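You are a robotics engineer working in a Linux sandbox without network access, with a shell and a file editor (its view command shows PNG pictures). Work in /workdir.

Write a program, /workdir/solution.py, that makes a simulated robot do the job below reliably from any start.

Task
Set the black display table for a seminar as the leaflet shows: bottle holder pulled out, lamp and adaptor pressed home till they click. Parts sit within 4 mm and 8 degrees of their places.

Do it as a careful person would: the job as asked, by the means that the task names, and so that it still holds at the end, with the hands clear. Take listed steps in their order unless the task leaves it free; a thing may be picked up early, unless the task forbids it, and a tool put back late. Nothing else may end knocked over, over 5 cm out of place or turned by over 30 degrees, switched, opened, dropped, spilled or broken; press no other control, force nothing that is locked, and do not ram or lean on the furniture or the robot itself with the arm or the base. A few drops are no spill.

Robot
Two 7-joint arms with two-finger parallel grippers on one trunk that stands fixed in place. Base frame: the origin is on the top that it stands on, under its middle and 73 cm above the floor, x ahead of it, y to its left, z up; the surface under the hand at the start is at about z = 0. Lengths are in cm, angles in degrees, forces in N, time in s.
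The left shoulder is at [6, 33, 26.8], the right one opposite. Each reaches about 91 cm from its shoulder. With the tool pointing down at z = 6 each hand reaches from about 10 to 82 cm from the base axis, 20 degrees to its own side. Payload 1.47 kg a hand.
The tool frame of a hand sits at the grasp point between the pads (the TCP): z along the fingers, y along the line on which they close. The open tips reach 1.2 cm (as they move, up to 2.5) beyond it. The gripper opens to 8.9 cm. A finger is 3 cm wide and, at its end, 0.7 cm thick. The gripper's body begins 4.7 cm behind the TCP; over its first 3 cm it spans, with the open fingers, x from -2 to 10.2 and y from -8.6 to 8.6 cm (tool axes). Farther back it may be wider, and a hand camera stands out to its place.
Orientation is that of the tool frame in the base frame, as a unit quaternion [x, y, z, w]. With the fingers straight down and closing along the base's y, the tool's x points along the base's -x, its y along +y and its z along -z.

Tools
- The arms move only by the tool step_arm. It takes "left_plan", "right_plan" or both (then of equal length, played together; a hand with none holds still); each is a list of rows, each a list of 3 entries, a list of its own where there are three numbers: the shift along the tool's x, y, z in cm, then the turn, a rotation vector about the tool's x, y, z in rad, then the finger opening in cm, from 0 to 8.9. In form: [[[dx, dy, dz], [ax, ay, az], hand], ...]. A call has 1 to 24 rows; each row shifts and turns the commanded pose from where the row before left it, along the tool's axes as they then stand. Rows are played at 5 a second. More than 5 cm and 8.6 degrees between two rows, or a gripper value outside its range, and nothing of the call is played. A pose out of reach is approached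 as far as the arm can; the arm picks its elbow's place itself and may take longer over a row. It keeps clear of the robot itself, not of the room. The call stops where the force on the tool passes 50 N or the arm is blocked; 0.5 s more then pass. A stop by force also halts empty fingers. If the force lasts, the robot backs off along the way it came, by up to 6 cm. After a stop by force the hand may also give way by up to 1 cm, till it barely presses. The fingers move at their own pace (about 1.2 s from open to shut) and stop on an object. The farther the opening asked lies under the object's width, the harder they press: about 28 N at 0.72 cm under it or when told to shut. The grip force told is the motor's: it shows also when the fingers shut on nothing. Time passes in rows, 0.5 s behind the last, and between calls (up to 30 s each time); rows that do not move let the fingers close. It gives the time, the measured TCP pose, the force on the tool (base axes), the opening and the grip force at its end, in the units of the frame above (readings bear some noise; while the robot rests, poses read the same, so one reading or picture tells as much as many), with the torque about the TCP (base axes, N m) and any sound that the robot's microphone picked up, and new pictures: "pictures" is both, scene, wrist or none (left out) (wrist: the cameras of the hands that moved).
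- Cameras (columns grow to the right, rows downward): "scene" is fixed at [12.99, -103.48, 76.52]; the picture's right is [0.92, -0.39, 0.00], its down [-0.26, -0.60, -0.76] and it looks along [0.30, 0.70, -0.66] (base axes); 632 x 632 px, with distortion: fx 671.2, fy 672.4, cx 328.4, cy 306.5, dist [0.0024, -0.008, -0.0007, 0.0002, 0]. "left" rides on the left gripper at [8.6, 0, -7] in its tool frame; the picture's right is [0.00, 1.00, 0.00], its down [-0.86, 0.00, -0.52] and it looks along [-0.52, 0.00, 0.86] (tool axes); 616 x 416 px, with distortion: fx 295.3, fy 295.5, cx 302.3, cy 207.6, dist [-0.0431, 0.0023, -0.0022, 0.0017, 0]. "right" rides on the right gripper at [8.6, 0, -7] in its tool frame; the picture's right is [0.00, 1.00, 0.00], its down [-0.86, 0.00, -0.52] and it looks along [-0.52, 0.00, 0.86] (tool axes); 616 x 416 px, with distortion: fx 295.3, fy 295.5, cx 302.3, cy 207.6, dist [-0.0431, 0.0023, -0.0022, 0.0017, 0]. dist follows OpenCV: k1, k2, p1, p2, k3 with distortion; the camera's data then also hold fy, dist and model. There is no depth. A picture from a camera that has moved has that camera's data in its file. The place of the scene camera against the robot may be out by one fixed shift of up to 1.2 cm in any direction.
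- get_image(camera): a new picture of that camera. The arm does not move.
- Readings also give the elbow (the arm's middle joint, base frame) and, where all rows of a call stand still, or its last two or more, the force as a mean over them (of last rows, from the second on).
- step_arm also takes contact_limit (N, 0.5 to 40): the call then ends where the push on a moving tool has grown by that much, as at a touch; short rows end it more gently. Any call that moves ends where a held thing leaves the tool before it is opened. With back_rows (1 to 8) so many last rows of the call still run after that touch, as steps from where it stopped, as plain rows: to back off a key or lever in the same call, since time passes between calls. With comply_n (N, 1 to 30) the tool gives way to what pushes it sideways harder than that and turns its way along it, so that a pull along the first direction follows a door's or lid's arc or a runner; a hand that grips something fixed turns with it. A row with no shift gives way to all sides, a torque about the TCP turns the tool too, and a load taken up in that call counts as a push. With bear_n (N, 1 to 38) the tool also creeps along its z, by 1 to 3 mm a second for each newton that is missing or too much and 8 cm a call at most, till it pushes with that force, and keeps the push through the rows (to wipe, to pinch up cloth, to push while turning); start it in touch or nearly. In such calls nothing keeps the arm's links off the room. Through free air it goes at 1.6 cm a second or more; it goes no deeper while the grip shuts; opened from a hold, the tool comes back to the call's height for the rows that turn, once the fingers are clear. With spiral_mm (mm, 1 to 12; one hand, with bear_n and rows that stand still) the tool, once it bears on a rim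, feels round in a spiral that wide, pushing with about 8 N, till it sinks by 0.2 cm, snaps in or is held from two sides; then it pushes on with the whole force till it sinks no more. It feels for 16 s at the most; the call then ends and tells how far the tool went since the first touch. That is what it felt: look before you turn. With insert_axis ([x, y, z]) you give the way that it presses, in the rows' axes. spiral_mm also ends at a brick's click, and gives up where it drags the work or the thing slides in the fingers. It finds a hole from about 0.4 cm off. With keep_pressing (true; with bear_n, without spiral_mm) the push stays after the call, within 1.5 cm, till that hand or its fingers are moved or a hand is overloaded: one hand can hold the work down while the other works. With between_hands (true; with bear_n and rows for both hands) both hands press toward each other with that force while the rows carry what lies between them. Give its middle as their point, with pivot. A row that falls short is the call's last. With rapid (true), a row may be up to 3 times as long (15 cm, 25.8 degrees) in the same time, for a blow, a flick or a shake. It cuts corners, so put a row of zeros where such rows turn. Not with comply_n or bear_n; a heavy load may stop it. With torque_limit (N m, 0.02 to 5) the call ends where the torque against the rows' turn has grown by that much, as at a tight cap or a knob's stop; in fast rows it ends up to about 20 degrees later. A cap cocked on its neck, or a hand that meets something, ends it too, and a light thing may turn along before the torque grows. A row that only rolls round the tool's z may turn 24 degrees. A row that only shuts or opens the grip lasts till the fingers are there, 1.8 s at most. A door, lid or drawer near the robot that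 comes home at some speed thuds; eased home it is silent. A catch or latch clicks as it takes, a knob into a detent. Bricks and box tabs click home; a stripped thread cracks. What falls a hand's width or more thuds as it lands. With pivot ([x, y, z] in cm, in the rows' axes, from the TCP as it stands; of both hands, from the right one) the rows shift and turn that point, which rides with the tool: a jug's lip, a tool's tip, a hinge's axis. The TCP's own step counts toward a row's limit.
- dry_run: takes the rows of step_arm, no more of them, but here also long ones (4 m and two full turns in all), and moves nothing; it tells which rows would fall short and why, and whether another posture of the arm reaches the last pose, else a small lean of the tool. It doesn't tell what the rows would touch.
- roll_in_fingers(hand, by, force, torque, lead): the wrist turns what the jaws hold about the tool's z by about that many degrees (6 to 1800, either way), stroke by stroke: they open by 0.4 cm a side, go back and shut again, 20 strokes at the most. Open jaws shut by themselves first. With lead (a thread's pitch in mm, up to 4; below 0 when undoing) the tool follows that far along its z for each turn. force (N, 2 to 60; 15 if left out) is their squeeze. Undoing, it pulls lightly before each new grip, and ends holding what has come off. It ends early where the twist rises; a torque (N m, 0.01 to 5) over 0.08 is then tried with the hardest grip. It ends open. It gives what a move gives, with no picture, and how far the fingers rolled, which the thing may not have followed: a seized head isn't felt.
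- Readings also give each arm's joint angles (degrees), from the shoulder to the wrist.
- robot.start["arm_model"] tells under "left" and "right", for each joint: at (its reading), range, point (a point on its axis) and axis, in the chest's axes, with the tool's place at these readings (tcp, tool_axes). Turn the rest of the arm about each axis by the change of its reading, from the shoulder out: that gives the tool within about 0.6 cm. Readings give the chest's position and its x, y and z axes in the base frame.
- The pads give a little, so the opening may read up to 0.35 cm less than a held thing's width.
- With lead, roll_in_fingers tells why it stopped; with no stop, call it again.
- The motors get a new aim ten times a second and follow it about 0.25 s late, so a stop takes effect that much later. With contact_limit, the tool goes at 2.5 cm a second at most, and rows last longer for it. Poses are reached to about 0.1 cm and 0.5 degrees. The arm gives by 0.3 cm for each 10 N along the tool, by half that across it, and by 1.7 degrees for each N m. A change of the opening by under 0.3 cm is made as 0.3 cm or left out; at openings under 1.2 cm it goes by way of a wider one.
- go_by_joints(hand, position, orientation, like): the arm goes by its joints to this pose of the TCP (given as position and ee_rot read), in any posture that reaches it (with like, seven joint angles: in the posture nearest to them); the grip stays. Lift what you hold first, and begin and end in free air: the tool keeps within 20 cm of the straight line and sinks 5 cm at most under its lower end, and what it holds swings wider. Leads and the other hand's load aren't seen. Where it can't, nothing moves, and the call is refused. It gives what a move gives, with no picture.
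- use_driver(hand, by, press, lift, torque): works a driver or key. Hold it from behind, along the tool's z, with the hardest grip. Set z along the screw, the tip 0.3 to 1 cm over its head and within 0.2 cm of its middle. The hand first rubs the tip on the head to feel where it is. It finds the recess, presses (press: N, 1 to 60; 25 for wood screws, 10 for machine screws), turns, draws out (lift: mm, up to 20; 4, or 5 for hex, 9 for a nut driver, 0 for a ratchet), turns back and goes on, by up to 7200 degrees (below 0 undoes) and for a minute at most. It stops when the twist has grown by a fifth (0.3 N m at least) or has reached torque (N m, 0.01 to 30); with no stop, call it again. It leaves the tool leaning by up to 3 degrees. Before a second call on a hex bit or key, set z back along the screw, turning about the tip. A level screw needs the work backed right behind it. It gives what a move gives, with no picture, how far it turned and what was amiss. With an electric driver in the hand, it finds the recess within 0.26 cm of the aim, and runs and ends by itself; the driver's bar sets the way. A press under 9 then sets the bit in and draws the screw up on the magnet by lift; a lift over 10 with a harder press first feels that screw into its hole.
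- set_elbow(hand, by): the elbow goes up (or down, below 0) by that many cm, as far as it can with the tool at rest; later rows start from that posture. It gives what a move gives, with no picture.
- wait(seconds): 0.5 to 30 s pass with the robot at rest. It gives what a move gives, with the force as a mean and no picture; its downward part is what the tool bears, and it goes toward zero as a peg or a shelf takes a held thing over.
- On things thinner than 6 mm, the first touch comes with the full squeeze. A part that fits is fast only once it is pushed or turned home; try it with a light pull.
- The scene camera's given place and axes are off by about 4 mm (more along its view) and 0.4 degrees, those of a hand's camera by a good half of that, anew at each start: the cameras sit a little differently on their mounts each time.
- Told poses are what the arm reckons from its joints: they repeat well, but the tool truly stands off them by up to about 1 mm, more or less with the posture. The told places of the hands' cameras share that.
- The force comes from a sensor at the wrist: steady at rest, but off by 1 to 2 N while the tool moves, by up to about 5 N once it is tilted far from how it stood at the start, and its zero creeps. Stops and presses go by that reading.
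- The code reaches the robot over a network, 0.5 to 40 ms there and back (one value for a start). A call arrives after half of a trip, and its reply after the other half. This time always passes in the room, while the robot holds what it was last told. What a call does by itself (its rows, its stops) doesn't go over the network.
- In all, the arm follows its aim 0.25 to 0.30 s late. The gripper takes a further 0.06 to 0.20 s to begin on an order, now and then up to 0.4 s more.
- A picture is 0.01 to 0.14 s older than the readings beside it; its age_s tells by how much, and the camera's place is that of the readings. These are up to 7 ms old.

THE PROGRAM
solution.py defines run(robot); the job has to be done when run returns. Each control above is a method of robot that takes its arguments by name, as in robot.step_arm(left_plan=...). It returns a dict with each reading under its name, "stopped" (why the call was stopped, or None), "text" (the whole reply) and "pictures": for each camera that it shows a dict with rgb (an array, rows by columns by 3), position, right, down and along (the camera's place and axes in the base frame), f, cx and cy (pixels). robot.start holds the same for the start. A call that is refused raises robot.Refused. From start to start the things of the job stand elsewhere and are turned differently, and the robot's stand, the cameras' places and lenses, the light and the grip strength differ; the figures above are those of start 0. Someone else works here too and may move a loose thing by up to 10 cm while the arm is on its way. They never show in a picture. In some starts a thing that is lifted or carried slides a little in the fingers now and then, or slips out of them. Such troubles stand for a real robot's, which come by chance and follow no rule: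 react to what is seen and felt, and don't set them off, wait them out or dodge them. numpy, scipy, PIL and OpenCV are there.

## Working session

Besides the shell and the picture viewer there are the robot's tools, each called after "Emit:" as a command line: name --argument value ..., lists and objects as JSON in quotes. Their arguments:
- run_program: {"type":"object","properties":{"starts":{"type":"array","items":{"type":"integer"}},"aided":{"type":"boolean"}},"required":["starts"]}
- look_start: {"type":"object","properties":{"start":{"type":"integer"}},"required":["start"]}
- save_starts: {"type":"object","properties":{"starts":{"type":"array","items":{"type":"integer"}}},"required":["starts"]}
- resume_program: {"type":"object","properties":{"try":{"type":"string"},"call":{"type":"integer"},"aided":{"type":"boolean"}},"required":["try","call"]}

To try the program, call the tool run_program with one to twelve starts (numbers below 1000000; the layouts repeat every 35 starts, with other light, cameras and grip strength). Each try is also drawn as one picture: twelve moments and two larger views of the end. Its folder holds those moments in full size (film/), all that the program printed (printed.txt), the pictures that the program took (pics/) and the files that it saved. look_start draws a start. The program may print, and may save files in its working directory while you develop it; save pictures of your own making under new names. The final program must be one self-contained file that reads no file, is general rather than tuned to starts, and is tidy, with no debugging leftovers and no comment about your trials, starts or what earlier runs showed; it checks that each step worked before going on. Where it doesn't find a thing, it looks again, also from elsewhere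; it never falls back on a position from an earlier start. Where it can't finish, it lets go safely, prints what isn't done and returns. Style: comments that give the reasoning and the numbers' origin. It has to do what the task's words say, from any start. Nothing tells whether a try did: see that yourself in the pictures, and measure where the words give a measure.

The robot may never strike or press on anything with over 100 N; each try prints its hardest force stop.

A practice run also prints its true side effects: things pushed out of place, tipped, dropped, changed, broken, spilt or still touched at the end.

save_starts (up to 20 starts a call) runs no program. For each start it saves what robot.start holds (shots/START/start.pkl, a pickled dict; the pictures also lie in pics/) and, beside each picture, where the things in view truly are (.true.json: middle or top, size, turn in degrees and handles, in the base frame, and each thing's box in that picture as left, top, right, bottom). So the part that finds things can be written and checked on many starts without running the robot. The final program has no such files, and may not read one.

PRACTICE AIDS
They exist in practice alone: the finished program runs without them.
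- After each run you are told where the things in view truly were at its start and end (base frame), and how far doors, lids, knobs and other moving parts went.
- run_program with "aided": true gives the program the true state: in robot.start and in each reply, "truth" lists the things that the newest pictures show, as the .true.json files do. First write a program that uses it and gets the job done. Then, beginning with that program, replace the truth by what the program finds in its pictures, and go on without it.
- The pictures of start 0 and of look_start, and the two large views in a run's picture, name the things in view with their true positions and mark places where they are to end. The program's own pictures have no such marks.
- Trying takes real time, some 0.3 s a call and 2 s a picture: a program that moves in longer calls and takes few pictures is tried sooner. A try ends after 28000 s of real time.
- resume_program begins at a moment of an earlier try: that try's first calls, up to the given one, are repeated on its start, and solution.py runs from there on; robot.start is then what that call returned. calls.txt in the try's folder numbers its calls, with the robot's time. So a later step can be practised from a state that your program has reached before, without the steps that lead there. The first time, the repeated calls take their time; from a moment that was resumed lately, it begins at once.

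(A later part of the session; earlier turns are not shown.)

```bash
cd /workdir && ls && wc -l src/* && cat src/00* src/10_geometry.py src/50_arm.py 2>/dev/null
```

```text
dev
pics
runs
shots
solution.py
src
start0
v
   105 src/10_geometry.py
   176 src/20_shapes.py
   173 src/30_camera.py
   154 src/35_fitting.py
   312 src/40_parts.py
   155 src/50_arm.py
   274 src/55_motion.py
   176 src/60_planning.py
   268 src/70_sight.py
   298 src/80_job.py
  2091 total
import collections
import contextlib
import functools
import heapq
import itertools

import cv2
import numpy as np
from scipy.spatial.transform import Rotation

HANDS = ("left", "right")
UP = np.array([0.0, 0.0, 1.0])


class Trouble(Exception):
    """A step did not work; the message says what was seen or felt."""


class Blocked(Trouble):
    """The robot would not make a move, or did not get to its end."""


# ---------------------------------------------------------------------------
# Poses: 4 x 4 matrices, lengths in cm, angles in degrees unless named otherwise
# ---------------------------------------------------------------------------

def at(x=0.0, y=0.0, z=0.0):
    pose = np.eye(4)
    pose[:3, 3] = x, y, z
    return pose


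def turn(axis, degrees):
    i, j = {"x": (1, 2), "y": (2, 0), "z": (0, 1)}[axis]
    c, s = np.cos(np.radians(degrees)), np.sin(np.radians(degrees))
    pose = np.eye(4)
    pose[i, i], pose[i, j], pose[j, i], pose[j, j] = c, -s, s, c
    return pose


def flat(x, y, yaw, z=0.0):
    return at(x, y, z) @ turn("z", yaw)


def raised(pose, by, up=UP):
    return at(*by * up) @ pose


def twist(six):
    """The pose made of a shift (cm) and a rotation vector (rad)."""
    pose = at(*six[:3])
    pose[:3, :3] = cv2.Rodrigues(np.array(six[3:], float))[0]
    return pose


def rotation_vector(pose):
    return cv2.Rodrigues(np.ascontiguousarray(pose[:3, :3]))[0].ravel()


def inverse(pose):
    back = np.eye(4)
    back[:3, :3] = pose[:3, :3].T
    back[:3, 3] = -pose[:3, :3].T @ pose[:3, 3]
    return back


def carry(pose, points):
    return np.asarray(points, float) @ pose[:3, :3].T + pose[:3, 3]


def place_of(pose):
    return pose[:3, 3]


def yaw_of(pose):
    return np.degrees(np.arctan2(pose[1, 0], pose[0, 0]))


def level_frame(pose):
    """The upright frame at the pose whose x lies under the pose's x."""
    return flat(pose[0, 3], pose[1, 3], yaw_of(pose), pose[2, 3])


def length(vectors):
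    return np.linalg.norm(vectors, axis=-1)


def unit(vectors):
    return vectors / np.maximum(length(vectors), 1e-9)[..., None]


def gap(a, b):
    """Distance (cm) and angle (degrees) between two poses."""
    return length(place_of(a) - place_of(b)), np.degrees(length(rotation_vector(inverse(a) @ b)))


def between(a, b, share):
    """The pose that share of the way from a to b, along a straight line."""
    pose = a @ twist([0, 0, 0, *(share * rotation_vector(inverse(a) @ b))])
    pose[:3, 3] = place_of(a) + share * (place_of(b) - place_of(a))
    return pose


# Fingers straight down, closing along y, the hand's camera on the robot's side.
DOWN = turn("y", 180)
# ---------------------------------------------------------------------------
# The arms' kinematics and outline
# ---------------------------------------------------------------------------

WIDE = 8.9
JOINT_ROOM = 5    # degrees; the robot refuses joint moves that end 2 degrees from a limit


def tip_reach(opening):
    """How far the tips stand beyond the TCP: the fingers swing on 5.5 cm links,
    from 1.2 cm when open to 2.5 cm when shut."""
    return np.sqrt(5.5 ** 2 - (opening / 2 - 0.9) ** 2) - 3.0


@functools.lru_cache(maxsize=64)
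def hand_spheres(opening):
    """The hand as spheres (x, y, z, radius) in the tool frame, sized from pictures
    of one hand taken by the other. The first FINGER_SPHERES are the pads."""
    half, tip = opening / 2, tip_reach(opening)
    spheres = []
    for side in (-1, 1):
        spheres += [(x, side * (half + 0.35), tip - back, 0.35)
                    for x in (-1.15, -0.4, 0.4, 1.15) for back in (0.35, 1.0)]
        spheres += [(x, side * (half + 0.65), tip - back, 0.65)
                    for x in (-0.95, 0, 0.95) for back in (1.9, 2.9)]
    for side in (-1, 1):
        knuckle = np.array([half + 1.2, tip - 4.3])
        corner = np.array([4.1 + 0.39 * opening, -4.3 - 0.033 * opening ** 2])
        spheres += [(x, side * (half + 1.0), tip - 4.1, 1.0) for x in (-0.6, 0.6)]
        for share in (0.35, 0.7, 1.0):
            y, z = knuckle + share * (corner - knuckle)
            spheres.append((0, side * y, z, 0.75 + 0.4 * share))
        spheres.append((0, side * (corner[0] + 4.5) / 2, (corner[1] - 8.5) / 2, 1.1))
        spheres += [(x, side * y, -5.9, 1.5) for x in (-1.3, 1.3) for y in (1.3, 3.8)]
        spheres += [(0, side * 2.1, -9.0, 3.3), (0, side * 1.3, -12.5, 3.8),
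                    (-4.2, side * 0.8, -9.5, 2.3)]
    spheres += [(9.4, 0, -7.8, 2.1), (7.0, 0, -9.8, 1.2), (5.0, 0, -11.2, 1.2), (0, -4.3, -16.5, 1.3)]
    spheres += [(0, 0, z, 4.0) for z in (-16, -19, -22, -25)]
    return np.array(spheres)


FINGER_SPHERES = 28


def moved_spheres(pose, spheres):
    """The spheres carried to a pose, or to each of a stack of poses."""
    centres = spheres[:, :3] @ np.swapaxes(pose[..., :3, :3], -1, -2) + pose[..., None, :3, 3]
    return np.concatenate([centres, np.broadcast_to(spheres[:, 3:], centres.shape[:-1] + (1,))], axis=-1)


class Chain:
    """One arm's joints, from robot.start['arm_model']. Angles in rad."""

    def __init__(self, start, hand):
        model = start["arm_model"][hand]
        chest = at(*start["chest position"])
        chest[:3, :3] = np.array(start["chest axes"], float).T
        self.zero = np.radians(model["at"])
        self.low, self.high = np.radians(model["range"]).T
        self.points = carry(chest, model["point"])
        self.axes = unit(np.array(model["axis"]) @ chest[:3, :3].T)
        self.tool = at(*carry(chest, model["tcp"]))
        self.tool[:3, :3] = Rotation.from_matrix(
            chest[:3, :3] @ np.array(model["tool_axes"]).T).as_matrix()
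        self.cross = np.array([np.cross(np.eye(3), axis) for axis in self.axes])
        self.shoulder = self.points[0]
        # The arms are mirror images: one counts its odd joints the other way.
        self.sense = np.sign(self.axes[0, 2])

    def forward(self, joints):
        """The tool's pose, and a point on each joint's axis with that axis.
        joints may also be a stack of postures."""
        angle = (joints - self.zero)[..., None, None]
        steps = np.zeros(joints.shape + (4, 4))
        steps[..., :3, :3] = np.eye(3) + np.sin(angle) * self.cross + (1 - np.cos(angle)) * (self.cross @ self.cross)
        steps[..., :3, 3] = self.points - (steps[..., :3, :3] @ self.points[..., None])[..., 0]
        steps[..., 3, 3] = 1
        for i in range(1, 7):
            steps[..., i, :, :] = steps[..., i - 1, :, :] @ steps[..., i, :, :]
        turns = steps[..., :3, :3]
        return (steps[..., 6, :, :] @ self.tool, (turns @ self.points[..., None])[..., 0] + steps[..., :3, 3],
                (turns @ self.axes[..., None])[..., 0])

    def follow(self, pose, joints):
        """The joints near the given ones that put the tool at pose, else None.
        Joint 3, which swings the elbow, stays."""
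        joints, free = joints.copy(), [0, 1, 3, 4, 5, 6]
        for _ in range(25):
            tool, points, axes = self.forward(joints)
            # 30 cm, about a link's length, weighs as much as one radian.
            error = np.r_[(place_of(pose) - place_of(tool)) / 30,
                          rotation_vector(pose[:3, :3] @ tool[:3, :3].T)]
            if length(error) < 1e-3:
                return joints
            slope = np.vstack([np.cross(axes, place_of(tool) - points).T / 30, axes.T])[:, free]
            step = np.linalg.solve(slope.T @ slope + 1e-4 * np.eye(6), slope.T @ error)
            joints[free] += step / max(1.0, np.abs(step[:-1]).max() / 0.6)
        return None

    def room(self, joints):
        """Degrees to the nearest joint limit."""
        return np.degrees(min((joints - self.low).min(), (self.high - joints).min()))

    def strain(self, joints):
        """0 for an easy posture. Near a limit or full stretch the robot begins to
        swing the elbow by itself, which could not be foreseen."""
        room = np.degrees(np.minimum(joints - self.low, self.high - joints))
        stretch = length(self.forward(joints)[1][5] - self.shoulder)
        return 3 * (step_up(room, 22, 4) ** 2).sum() + 2 * step_up(stretch, 66, 72) + abs(joints[2])

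    def solve(self, pose, swing=0.0):
        """Elbow-up joints for pose, with joint 3 at swing degrees, else None."""
        wrist = carry(pose, [0, 0, -24.7]) - self.shoulder
        if length(wrist) > 72.5:
            return None
        bearing = np.arctan2(wrist[1], wrist[0])
        swing = np.radians(swing)
        joints = np.array([self.sense * bearing - 0.7 * swing, -0.3, swing, 2.0, 0, 1.4, 0])
        rolled = rotation_vector(inverse(self.forward(joints)[0]) @ pose)[2]
        joints[6] = self.sense * rolled
        joints = self.follow(pose, joints)
        if joints is None:
            return None
        joints[6] = (joints[6] + np.pi) % (2 * np.pi) - np.pi
        return joints if self.room(joints) > JOINT_ROOM else None

    def link_spheres(self, points, axes):
        """The links as spheres, from the foot out. Each link bulges to one side."""
        shoulder, top, elbow, wrist = (points[..., i, :] for i in (1, 2, 3, 5))
        first, second, third = (self.sense * axes[..., i, :] for i in (1, 3, 5))
        upper, fore = unit(top - shoulder), self.sense * axes[..., 4, :]
        rows = [(shoulder - drop * UP, 5.0) for drop in (25, 20, 15, 10, 5)]
        rows += [(shoulder, 5.2), (shoulder + 7.5 * first, 5.0), (shoulder + 7.5 * first + 7 * upper, 4.8),
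                 (shoulder + 3 * first + 14 * upper, 5.0), (shoulder + 21 * upper, 4.8),
                 (elbow, 5.0), (elbow - 7 * second, 4.8), ((elbow + wrist - 24 * fore) / 2 - 7 * second, 4.5),
                 (wrist - 23 * fore - 2 * second, 4.6), (wrist - 17 * fore, 4.2),
                 (wrist - 12 * fore - 2 * third, 4.2), (wrist - 6 * fore - 6 * third, 3.8),
                 (wrist - 6 * third, 4.0), (wrist, 4.4)]
        centres = np.stack([centre for centre, _ in rows], axis=-2)
        radii = np.broadcast_to([[radius] for _, radius in rows], centres.shape[:-1] + (1,))
        return np.concatenate([centres, radii], axis=-1)


# Which of link_spheres belong to the column, to the column and upper arm, and to the forearm.
COLUMN, NEAR_LINKS, FAR_LINKS = slice(0, 5), slice(0, 10), slice(14, None)

# The camera mast between the arms, with its foot.
MAST = np.array([(0, 0, 3, 4.7), (0, 0, 8, 4.0), (4, 0, 11.5, 3.2), (0, 0, 11.5, 3.2), (-6.5, 0, 11.5, 3.4)]
                + [(-15 * share, 0, 12 + 54 * share, 2.0) for share in np.linspace(0, 1, 20)] + [(-11, 0, 79, 6)])


def sphere_gaps(ones, others):
    """For each posture, the least gap between two sets of spheres."""
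    apart = length(ones[..., :, None, :3] - others[..., None, :, :3])
    return (apart - ones[..., :, None, 3] - others[..., None, :, 3]).min(axis=(-1, -2))
```

```bash
cd /workdir && cat src/55_motion.py
```

```text
# ---------------------------------------------------------------------------
# Moving an arm
# ---------------------------------------------------------------------------

# The hand's camera: its place in the tool frame, and the way that it looks.
LENS, GAZE = np.array([8.56, 0.0, -7.0]), np.array([-0.518, 0.0, 0.856])
SWINGS = (0, 30, -30, 60, -60)   # elbow postures that are tried, as joint 3's angle
ROOM = 1.5        # cm kept from everything in joint moves, which end up to 2 degrees off in posture
SHY = 3.0         # the robot may refuse a joint move that comes nearer than this to its guard zones
SLIDE = 2.5       # how far a part may slide down in the fingers on its way
SKY = 21.0        # nothing loose is taller than the 18.2 cm post; long moves stay above this
# How far each joint can move the hand, cm for a rad: sets how finely a move is checked.
LEVERS = np.array([65, 65, 45, 50, 25, 30, 13.0])
# Joints 2 to 6 with the hand down, 30 cm out from the shoulder and 45 cm high: it swings over all.
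TUCKED = np.radians([-28, 0, 104, 0, 104])
STIFFNESS = 30.0  # N for each cm that the arm gives along the tool


def viewpoint(like, point, distance):
    """The tool pose, turned as like, whose camera has the point in its middle."""
    pose = like.copy()
    pose[:3, 3] = point - like[:3, :3] @ (LENS + distance * GAZE)
    return pose


def stations(poses, pace, degrees=8):
    """Poses along the straight legs between the given ones, pace cm apart at most."""
    way = [poses[0]]
    for one, two in zip(poses, poses[1:]):
        distance, angle = gap(one, two)
        count = int(max(distance / pace, angle / degrees)) + 1
        way += [between(one, two, k / count) for k in range(1, count + 1)]
    return np.array(way)


class Arm:
    def __init__(self, rig, hand):
        self.rig, self.hand = rig, hand
        self.chain = Chain(rig.reading, hand)
        self.camera = Camera()
        self.asked = min(WIDE, self.opening)
        self.held = None       # the part in the hand,
        self.hold = None       # its pose in the tool frame,
        self.width = None      # and the opening that it was taken with

    def read(self, name):
        return self.rig.reading[f"{self.hand}_{name}"]

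    @property
    def pose(self):
        pose = at(*self.read("position"))
        pose[:3, :3] = Rotation.from_quat(self.read("ee_rot")).as_matrix()
        return pose

    @property
    def joints(self):
        return np.radians(self.read("joint angles"))

    @property
    def opening(self):
        return self.read("opening")

    @property
    def force(self):
        return np.array(self.read("wrist_force"))

    @property
    def is_empty(self):
        """Whether the fingers have shut on where the held part was."""
        return self.opening < self.width - 0.4

    @property
    def other(self):
        return self.rig.arms[HANDS[self.hand == "left"]]

    def outline(self):
        """The hand and what it holds, as spheres in the tool frame."""
        spheres = hand_spheres(round(self.opening, 1))
        if not self.held:
            return spheres
        slid = inverse(self.pose) @ raised(self.pose @ self.hold, -SLIDE)
        return np.vstack([spheres, *moved_spheres(np.array([self.hold, slid]), self.held.spheres)])

    def spheres(self):
        tool, points, axes = self.chain.forward(self.joints)
        return np.vstack([self.chain.link_spheres(points, axes), moved_spheres(tool, self.outline())])

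    def surroundings(self):
        """The robot's parts that may hide things from this hand's camera, as spheres."""
        links = self.chain.link_spheres(*self.chain.forward(self.joints)[1:])
        others = self.other.spheres()
        return np.vstack([links[NEAR_LINKS], others[others[:, 3] > 1], MAST])

    def parked(self):
        """The posture in which this arm is out of the other's way: turned so far back
        that its bulging shoulder faces outward, and leaning back from the worktop."""
        return np.radians([-160, 12, 0, 70, 0, 58, 0])

    def clearances(self, postures, obstacles, outline, partner, finest=0.0):
        """For each posture: the least distance to the room or to the robot's guard zones, that to
        the latter alone, and the height of the outline's lowest point. partner is the other arm's
        spheres. Only the outline's spheres from the radius finest up count against the room."""
        tools, points, axes = self.chain.forward(np.atleast_2d(postures))
        links, hand = self.chain.link_spheres(points, axes), moved_spheres(tools, outline)
        moving = np.concatenate([links[:, COLUMN.stop:], hand], axis=1)
        clear = obstacles.clearances(moving[:, moving[0, :, 3] >= finest]).reshape(len(moving), -1).min(axis=1)
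        # The robot halts up to 2.2 cm from these spheres of its columns and mast, and up to
        # 3.3 cm from those of the other arm. A centimetre of each is left to the callers' margins.
        arm = partner[COLUMN.stop:][partner[COLUMN.stop:, 3] > 0.7]
        own = np.minimum.reduce([sphere_gaps(moving, np.vstack([MAST, partner[COLUMN]])) - 1.3,
                                 sphere_gaps(hand, links[:, COLUMN]) - 1.3, sphere_gaps(moving, arm) - 2.4,
                                 sphere_gaps(hand, links[:, NEAR_LINKS]),
                                 sphere_gaps(links[:, FAR_LINKS], links[:, :6]) + 1.5])
        return np.minimum(clear, own), own, (hand[..., 2] - hand[..., 3]).min(axis=1)

    def posture(self, poses, obstacles, outline, load=np.zeros((0, 4))):
        """Joints for the first of the tool poses, with room all round for outline and
        load, from which the arm can slide on through the others while the other arm is
        parked. Gives the joints and the worst strain, or None."""
        loaded = np.vstack([outline, load])
        if obstacles.clearances(moved_spheres(poses[0], loaded)).min() < ROOM:
            return None
        partner = self.other.chain.link_spheres(*self.other.chain.forward(self.other.parked)[1:])
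        for swing in SWINGS:
            way = [self.chain.solve(poses[0], swing)]
            for pose in poses[1:]:
                way.append(None if way[-1] is None else self.chain.follow(pose, way[-1]))
            if any(joints is None or self.chain.room(joints) < JOINT_ROOM for joints in way):
                continue
            # Further on, the hand goes near things on purpose: only its larger spheres count.
            clear, own, _ = self.clearances(way, obstacles, outline, partner, finest=3)
            if clear.min() >= 1 and self.clearances(way[0], obstacles, loaded, partner)[0][0] >= ROOM:
                return way[0], max(map(self.chain.strain, way)) + 1.5 * step_up(own.min(), SHY, 1)
        return None

    def route(self, goal, obstacles):
        """Postures that lead to goal by straight joint moves, else None. The way is
        searched through raised and drawn-in copies of both ends; low flight costs extra."""
        outline, partner, chain = self.outline(), self.other.spheres(), self.chain
        nodes = [self.joints, goal]
        ends, _, lowest = self.clearances(np.array(nodes), obstacles, outline, partner)
        for joints, low in zip(nodes[:2], lowest):
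            tool = chain.forward(joints)[0]
            outward = (place_of(tool) - chain.shoulder) * [1, 1, 0]
            rise = max(SKY + 1 - low, 0)
            for lift, radius in ((rise, None), (rise + 9, None), (rise, 32), (rise + 9, 40), (rise / 2, 28)):
                shift = lift * UP + (0 if radius is None else radius * unit(outward) - outward)
                node = chain.follow(at(*shift) @ tool, joints) if length(shift) > 1 else None
                if node is not None and chain.room(node) > JOINT_ROOM:
                    nodes.append(node)
            nodes.append(np.r_[chain.sense * np.arctan2(outward[1], outward[0]), TUCKED, joints[6]])
        for one, two in itertools.combinations(list(nodes[2:]), 2):
            if abs(one[6] - two[6]) > 0.5 and gap(chain.forward(one)[0], chain.forward(two)[0])[0] > 15:
                nodes += [np.r_[one[:6], two[6]], np.r_[two[:6], one[6]]][:max(0, 26 - len(nodes))]

        def price(i, j):
            span = np.abs(nodes[j] - nodes[i]) @ LEVERS
            way = np.linspace(nodes[i], nodes[j], int(span / 3) + 3)
            clear, own, low = self.clearances(way, obstacles, outline, partner)
            # An end that lies in a tight place may be left or reached, but no closer.
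            need = min([ROOM] + [ends[k] - 0.15 for k in (i, j) if k < 2])
            if clear.min() < need:
                return None
            sideways = length(np.diff(chain.forward(way)[0][:, :2, 3], axis=0))
            return (25 + span + 12 * sideways @ step_up(low[1:], SKY, SKY - 3)
                    + 10 * max(0, 3 - clear[1:-1].min()) + 15 * max(0, SHY - own[1:-1].min()))

        # Lazy shortest path: a leg is checked only once its bare length makes it the best.
        queue, done = [(0.0, 0.0, True, [0])], set()
        while queue:
            _, spent, checked, path = heapq.heappop(queue)
            if path[-1] in done:
                continue
            rest = np.abs(goal - nodes[path[-1]]) @ LEVERS
            if not checked:
                cost = price(*path[-2:])
                if cost is not None:
                    heapq.heappush(queue, (spent + cost + rest, spent + cost, True, path))
                continue
            if path[-1] == 1:
                return [nodes[i] for i in path[1:]]
            done.add(path[-1])
            for j in set(range(len(nodes))) - done:
                guess = 25 + (np.abs(nodes[j] - nodes[path[-1]]) + np.abs(goal - nodes[j])) @ LEVERS
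                heapq.heappush(queue, (spent + guess, spent, False, path + [j]))
        return None

    def travel(self, goal, obstacles):
        """Go to the posture goal through free air."""
        way = self.route(goal, obstacles)
        if way is None:
            raise Blocked(f"no free way for the {self.hand} arm")
        for node in way:
            # Hops of 45 degrees at most keep the robot's own joint move on the checked line.
            start = self.joints
            hops = int(np.abs(node - start)[:6].max() / np.radians(45)) + 1
            for joints in np.linspace(start, node, hops + 1)[1:]:
                self.hop(joints)

    def hop(self, joints):
        """One straight joint move. If the robot will not make it, rows trace the same line."""
        tool = self.chain.forward(joints)[0]
        try:
            stopped = self.rig.call("go_by_joints", hand=self.hand, position=place_of(tool).tolist(),
                                    orientation=Rotation.from_matrix(tool[:3, :3]).as_quat().tolist(),
                                    like=np.degrees(joints).tolist())["stopped"]
        except Blocked:
            count = int(np.degrees(np.abs(joints - self.joints)).max() / 6) + 2
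            stopped = self.slide(*self.chain.forward(np.linspace(self.joints, joints, count)[1:])[0])
        if stopped or gap(self.pose, tool)[0] > 1.5:
            raise Blocked(f"the {self.hand} arm did not arrive: {stopped}")

    @property
    def is_parked(self):
        return np.abs(self.joints - self.parked).max() < 0.15

    def park(self, obstacles):
        if not self.is_parked:
            self.travel(self.parked, obstacles)

    def play(self, rows, **options):
        """Play rows, as many calls as they take. Gives why they stopped, or None."""
        for first in range(0, len(rows), 24):
            reply = self.rig.call("step_arm", **{f"{self.hand}_plan": rows[first:first + 24]}, **options)
            if reply["stopped"]:
                return reply["stopped"]
        return None

    def slide(self, *poses, pace=2.0, opening=None, **options):
        """Move the tool along straight lines through the poses, pace cm a row,
        while the fingers go evenly to opening."""
        way = stations([self.pose, *poses], pace, min(3 * pace + 1, 8))
        steps = [inverse(one) @ two for one, two in zip(way, way[1:])]
        openings = np.linspace(self.asked, self.asked if opening is None else opening, len(way))[1:]
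        self.asked = float(openings[-1])
        stopped = self.play([[place_of(step).tolist(), rotation_vector(step).tolist(), float(opening)]
                             for step, opening in zip(steps, openings)], **options)
        if not stopped and gap(self.pose, way[-1])[0] > 1.0:
            raise Blocked(f"the {self.hand} hand fell short of its aim")
        return stopped

    def stand(self, count=1, **options):
        return self.play([[[0, 0, 0], [0, 0, 0], self.asked]] * count, **options)

    def grip(self, opening):
        opening = float(np.clip(opening, 0, WIDE))
        if abs(opening - self.asked) > 0.1:
            self.asked = opening
            self.stand()

    def look(self):
        # The arm trails its aim by 0.3 s and a picture is up to 0.14 s old: let it settle.
        self.rig.call("wait", seconds=0.5)
        picture = self.rig.call("get_image", camera=self.hand)["pictures"][self.hand]
        return Shot(picture, self.camera, self.pose, self.opening, self.surroundings())


class Rig:
    """The robot, with its newest readings and the sounds that it has heard."""

    def __init__(self, robot):
        self.robot, self.reading = robot, dict(robot.start)
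        self.clicks = 0
        self.arms = {hand: Arm(self, hand) for hand in HANDS}

    def call(self, control, **arguments):
        try:
            reply = getattr(self.robot, control)(**arguments)
        except self.robot.Refused as refusal:
            raise Blocked(f"{control} was refused: {refusal}") from refusal
        self.reading.update(reply)
        self.clicks += any(sound in str(reply.get("heard")) for sound in ("snap", "click"))
        return reply
```

```bash
cd /workdir && cat src/60_planning.py
```

```text
# ---------------------------------------------------------------------------
# Choosing a hand, a grip and a way
# ---------------------------------------------------------------------------

Way = collections.namedtuple("Way", "cost joints")
Plan = collections.namedtuple("Plan", "cost arm grip joints")


class Scene:
    """What stands where, and what the arms can do about it."""

    def __init__(self, rig):
        self.arms = list(rig.arms.values())
        self.parts = make_parts()
        self.seats = make_seats(self.parts)
        self.table = self.parts["table"]
        self.loose = [seat.part for seat in self.seats.values()]
        self.blocked = []   # pairs of an arm and a tool pose that it did not get to

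    def obstacles(self, *without):
        """The first two boxes are the surfaces that the fingers work close to."""
        if self.table.pose is None:
            # Before the table is found: anything low, and a leaflet as near as it can stand.
            return Obstacles([Box((-60, -200, -20), (200, 200, SKY - 2)), Box((40, -200, 0), (200, 200, 34))])
        return Obstacles([WORKTOP] + [box for part in self.parts.values() if part not in without
                                      for box in part.placed()]
                         + [box.placed(self.table.pose) for box in SURROUNDINGS])

    def go(self, arm, joints, opening):
        """Bring the arm to a posture. Its fingers open only there, where there is room."""
        obstacles = self.obstacles()
        arm.other.park(obstacles)
        arm.grip(min(arm.asked, opening))
        arm.travel(joints, obstacles)
        arm.grip(opening)

    def beside(self, seat, *without):
        """What the hand has to keep off at the seat. A loose base lies under the part."""
        return self.obstacles(seat.part, *without, *[seat.base] * (seat.base.name in self.seats))

    def way_out(self, part):
        """The level shift that takes the part out from under the table's edge."""
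        if place_of(part.pose)[2] < TOP - 2:
            slab = Obstacles(self.table.placed())
            spheres = moved_spheres(part.pose, part.spheres)
            spheres[:, 2] = TOP - 0.9
            for distance, way in itertools.product(range(12), ((-1, 0, 0), (0, 1, 0), (0, -1, 0))):
                shift = self.table.pose[:3, :3] @ way * distance
                if slab.clearances(spheres + [*shift, 0]).min() > 0.7:
                    return shift
        return np.zeros(3)

    def approach(self, arm, moves, obstacles, rises, up=UP, load=np.zeros((0, 4))):
        """The Way to slide the hand through moves, which are (tool pose, opening),
        coming from one of the rises above the first; None if there is none."""
        poses, openings = zip(*moves)
        outlines = [hand_spheres(round(min(opening, WIDE), 1)) for opening in openings]
        spheres = np.array([moved_spheres(*pair) for pair in
                            [(raised(poses[0], rises[0], up), outlines[0]), *zip(poses, outlines)]])
        clear = obstacles.clearances(np.linspace(spheres[:-1], spheres[1:], 7)).min(axis=0)
        # The surfaces' heights are sure; a thing's place only to a few millimetres.
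        if clear[:2].min() < 0.15 or clear[2:].min() < 0.35:
            return None
        crowding = (step_up(clear[1], 0.8, 0.15) ** 2 + (step_up(clear[2:], 2.0, 0.35) ** 2).sum()) * 2
        gaps = [gap(pose, poses[0]) for other, pose in self.blocked if other is arm]
        doubt = sum(4 * step_up(angle, 45, 0) for distance, angle in gaps if distance < 3)
        for rise in rises:
            found = arm.posture([raised(poses[0], rise, up), *poses], obstacles, outlines[0], load)
            if found:
                return Way(crowding + doubt + found[1] + (rise - rises[0]) / 5, found[0])
        return None

    def way_to_take(self, arm, part, grip, obstacles):
        grasp, up = part.pose @ grip.tool, part.up
        out = at(*self.way_out(part)) @ raised(grasp, 0.3, up)
        moves = [(grasp, grip.width + SPARE), (out, grip.width), (raised(out, VIEW_RISE, up), grip.width)]
        way = self.approach(arm, moves, obstacles, VIEW_RISE + np.array([0, 5, 10]), up)
        # An arm that is too stretched to lift the part over everything may find no way on.
        stretched = way and arm.chain.follow(raised(out, SKY), way.joints) is None
        return way._replace(cost=way.cost + 2) if stretched else way

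    def way_to_leave(self, arm, seat, hold, width, obstacles, known=None):
        """The cheapest Way to seat a part that sits in the hand as hold, and which of
        its like turns it then takes; None if there is none."""
        known, ways = {} if known is None else known, []
        for alike in seat.part.alike:
            tool = seat.pose @ alike @ inverse(hold)
            key = (arm.hand, width, (np.round(tool, 2) + 0).tobytes())
            if key not in known:
                known[key] = self.approach(arm, [(tool, width), *seat.parting(tool, width)], obstacles,
                                           seat.depth + SLIDE + ROOM + np.array([0, 3, 6]),
                                           load=moved_spheres(hold, seat.part.spheres))
            if known[key]:
                ways.append((known[key], alike))
        return min(ways, key=lambda way: way[0].cost, default=None)

    def plan(self, seat, rough=False, ignoring=(), takes=None):
        """The cheapest Plan that brings a part from where it is to the seat, or None.
        takes keeps the ways to take it, for further calls with the part unmoved."""
        part, takes, known, best = seat.part, {} if takes is None else takes, {}, None
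        obstacles, beside = self.obstacles(part, *ignoring), self.beside(seat, *ignoring)
        for (number, grip), arm in itertools.product(enumerate(part.stance.grips), self.arms):
            if best and grip.cost >= best.cost - 0.2:
                break
            if grip.rough and not rough:
                continue
            if (number, arm) not in takes:
                takes[number, arm] = self.way_to_take(arm, part, grip, obstacles)
            take = takes[number, arm]
            if not take or (best and grip.cost + take.cost >= best.cost):
                continue
            leave = self.way_to_leave(arm, seat, inverse(grip.tool), grip.width, beside, known)
            if leave and (not best or grip.cost + take.cost + leave[0].cost < best.cost):
                best = Plan(grip.cost + take.cost + leave[0].cost, arm, grip, take.joints)
        return best

    def plan_pull(self, ignoring=()):
        """The cheapest Plan that draws the bottle holder out by its knob, or None."""
        holder, plans = self.parts["bottle holder"], []
        out = self.table.pose @ at(-HOLDER_TRAVEL, HOLDER_Y)
        loose = [box for part in self.loose if part not in ignoring for box in part.placed()]
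        if Obstacles(loose).clearances(moved_spheres(out, holder.spheres)).min() < 1:
            return None
        obstacles = self.obstacles(holder, *ignoring)
        for grip, arm in itertools.product(holder.stance.grips, self.arms):
            poses = holder.pose @ grip.tool, out @ grip.tool, raised(out @ grip.tool, VIEW_RISE)
            way = self.approach(arm, [(pose, grip.width + SPARE) for pose in poses], obstacles, [VIEW_RISE])
            if way:
                plans.append(Plan(grip.cost + way.cost, arm, grip, way.joints))
        return min(plans, key=cost_of, default=None)

    def free_spots(self, part):
        """Places where the part can wait, those farthest from all other work first."""
        spots = [carry(self.table.pose, (x, y, TOP)) for x in (5, 8) for y in (15, 18.5, 22)]
        spots += [np.array([x, y, 0.0]) for x in (9, 14, 19) for y in range(-21, 22, 6)]
        busy = [other.pose for other in self.loose if other is not part]
        busy += [self.table.pose @ at(x, y) for x, y in (POCKET, SOCKET, LAMP_FOOT, (-3, -8), (-3, 5),
                                                         (-4, HOLDER_Y), (-10, HOLDER_Y))]
        busy = np.array([place_of(pose)[:2] for pose in busy if pose is not None])
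        return sorted(spots, key=lambda spot: -length(busy - spot[:2]).min())

    def stops(self, part, stances):
        """Seats at which the part could wait in one of these stances, spot by spot."""
        if STAND in part.floors:
            # Thin parts do not stand by themselves.
            if part.stand is not None and not part.stands_at(STAND):
                stop = Seat.stop(part, self.table, part.stand)
                yield [stop, Seat(part, self.table, stop.home @ turn("z", 180), stop.depth)]
            return
        obstacles = self.obstacles(part)
        for x, y, z in self.free_spots(part):
            poses = [flat(x, y, yaw, z + stance.level) @ stance.turned for stance in stances
                     for yaw in (range(0, 360, 45) if len(part.alike) < 4 else [0])]
            yield [Seat.stop(part, self.table, pose) for pose in poses
                   if obstacles.clearances(moved_spheres(raised(pose, 1.5), part.spheres)).min() > 1.4]

    def detour(self, seat):
        """A waiting place for the seat's part, from which it can be brought on to the
        seat. Gives the cost of both moves and that place as a Seat, or None.
        A part that is upside down takes two quarter turns: it is first laid on its side."""
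        part, takes, best, tried = seat.part, {}, None, 0
        here, overturned = part.pose, part.pose[2, 2] < -0.5
        stances = [stance for stance in part.stances if abs(stance.turned[2, 2]) < 0.5] if overturned else part.stances[:1]
        for stops in self.stops(part, stances):
            for stop in stops:
                first = self.plan(stop, rough=True, takes=takes)
                if not first or (best and first.cost >= best[0]):
                    continue
                part.pose = stop.pose
                second = first if overturned else self.plan(seat)
                part.pose, tried = here, tried + 1
                if second and (not best or first.cost + second.cost < best[0]):
                    best = first.cost + second.cost, stop
            if tried >= (3 if best else 12):
                break
        return best
```

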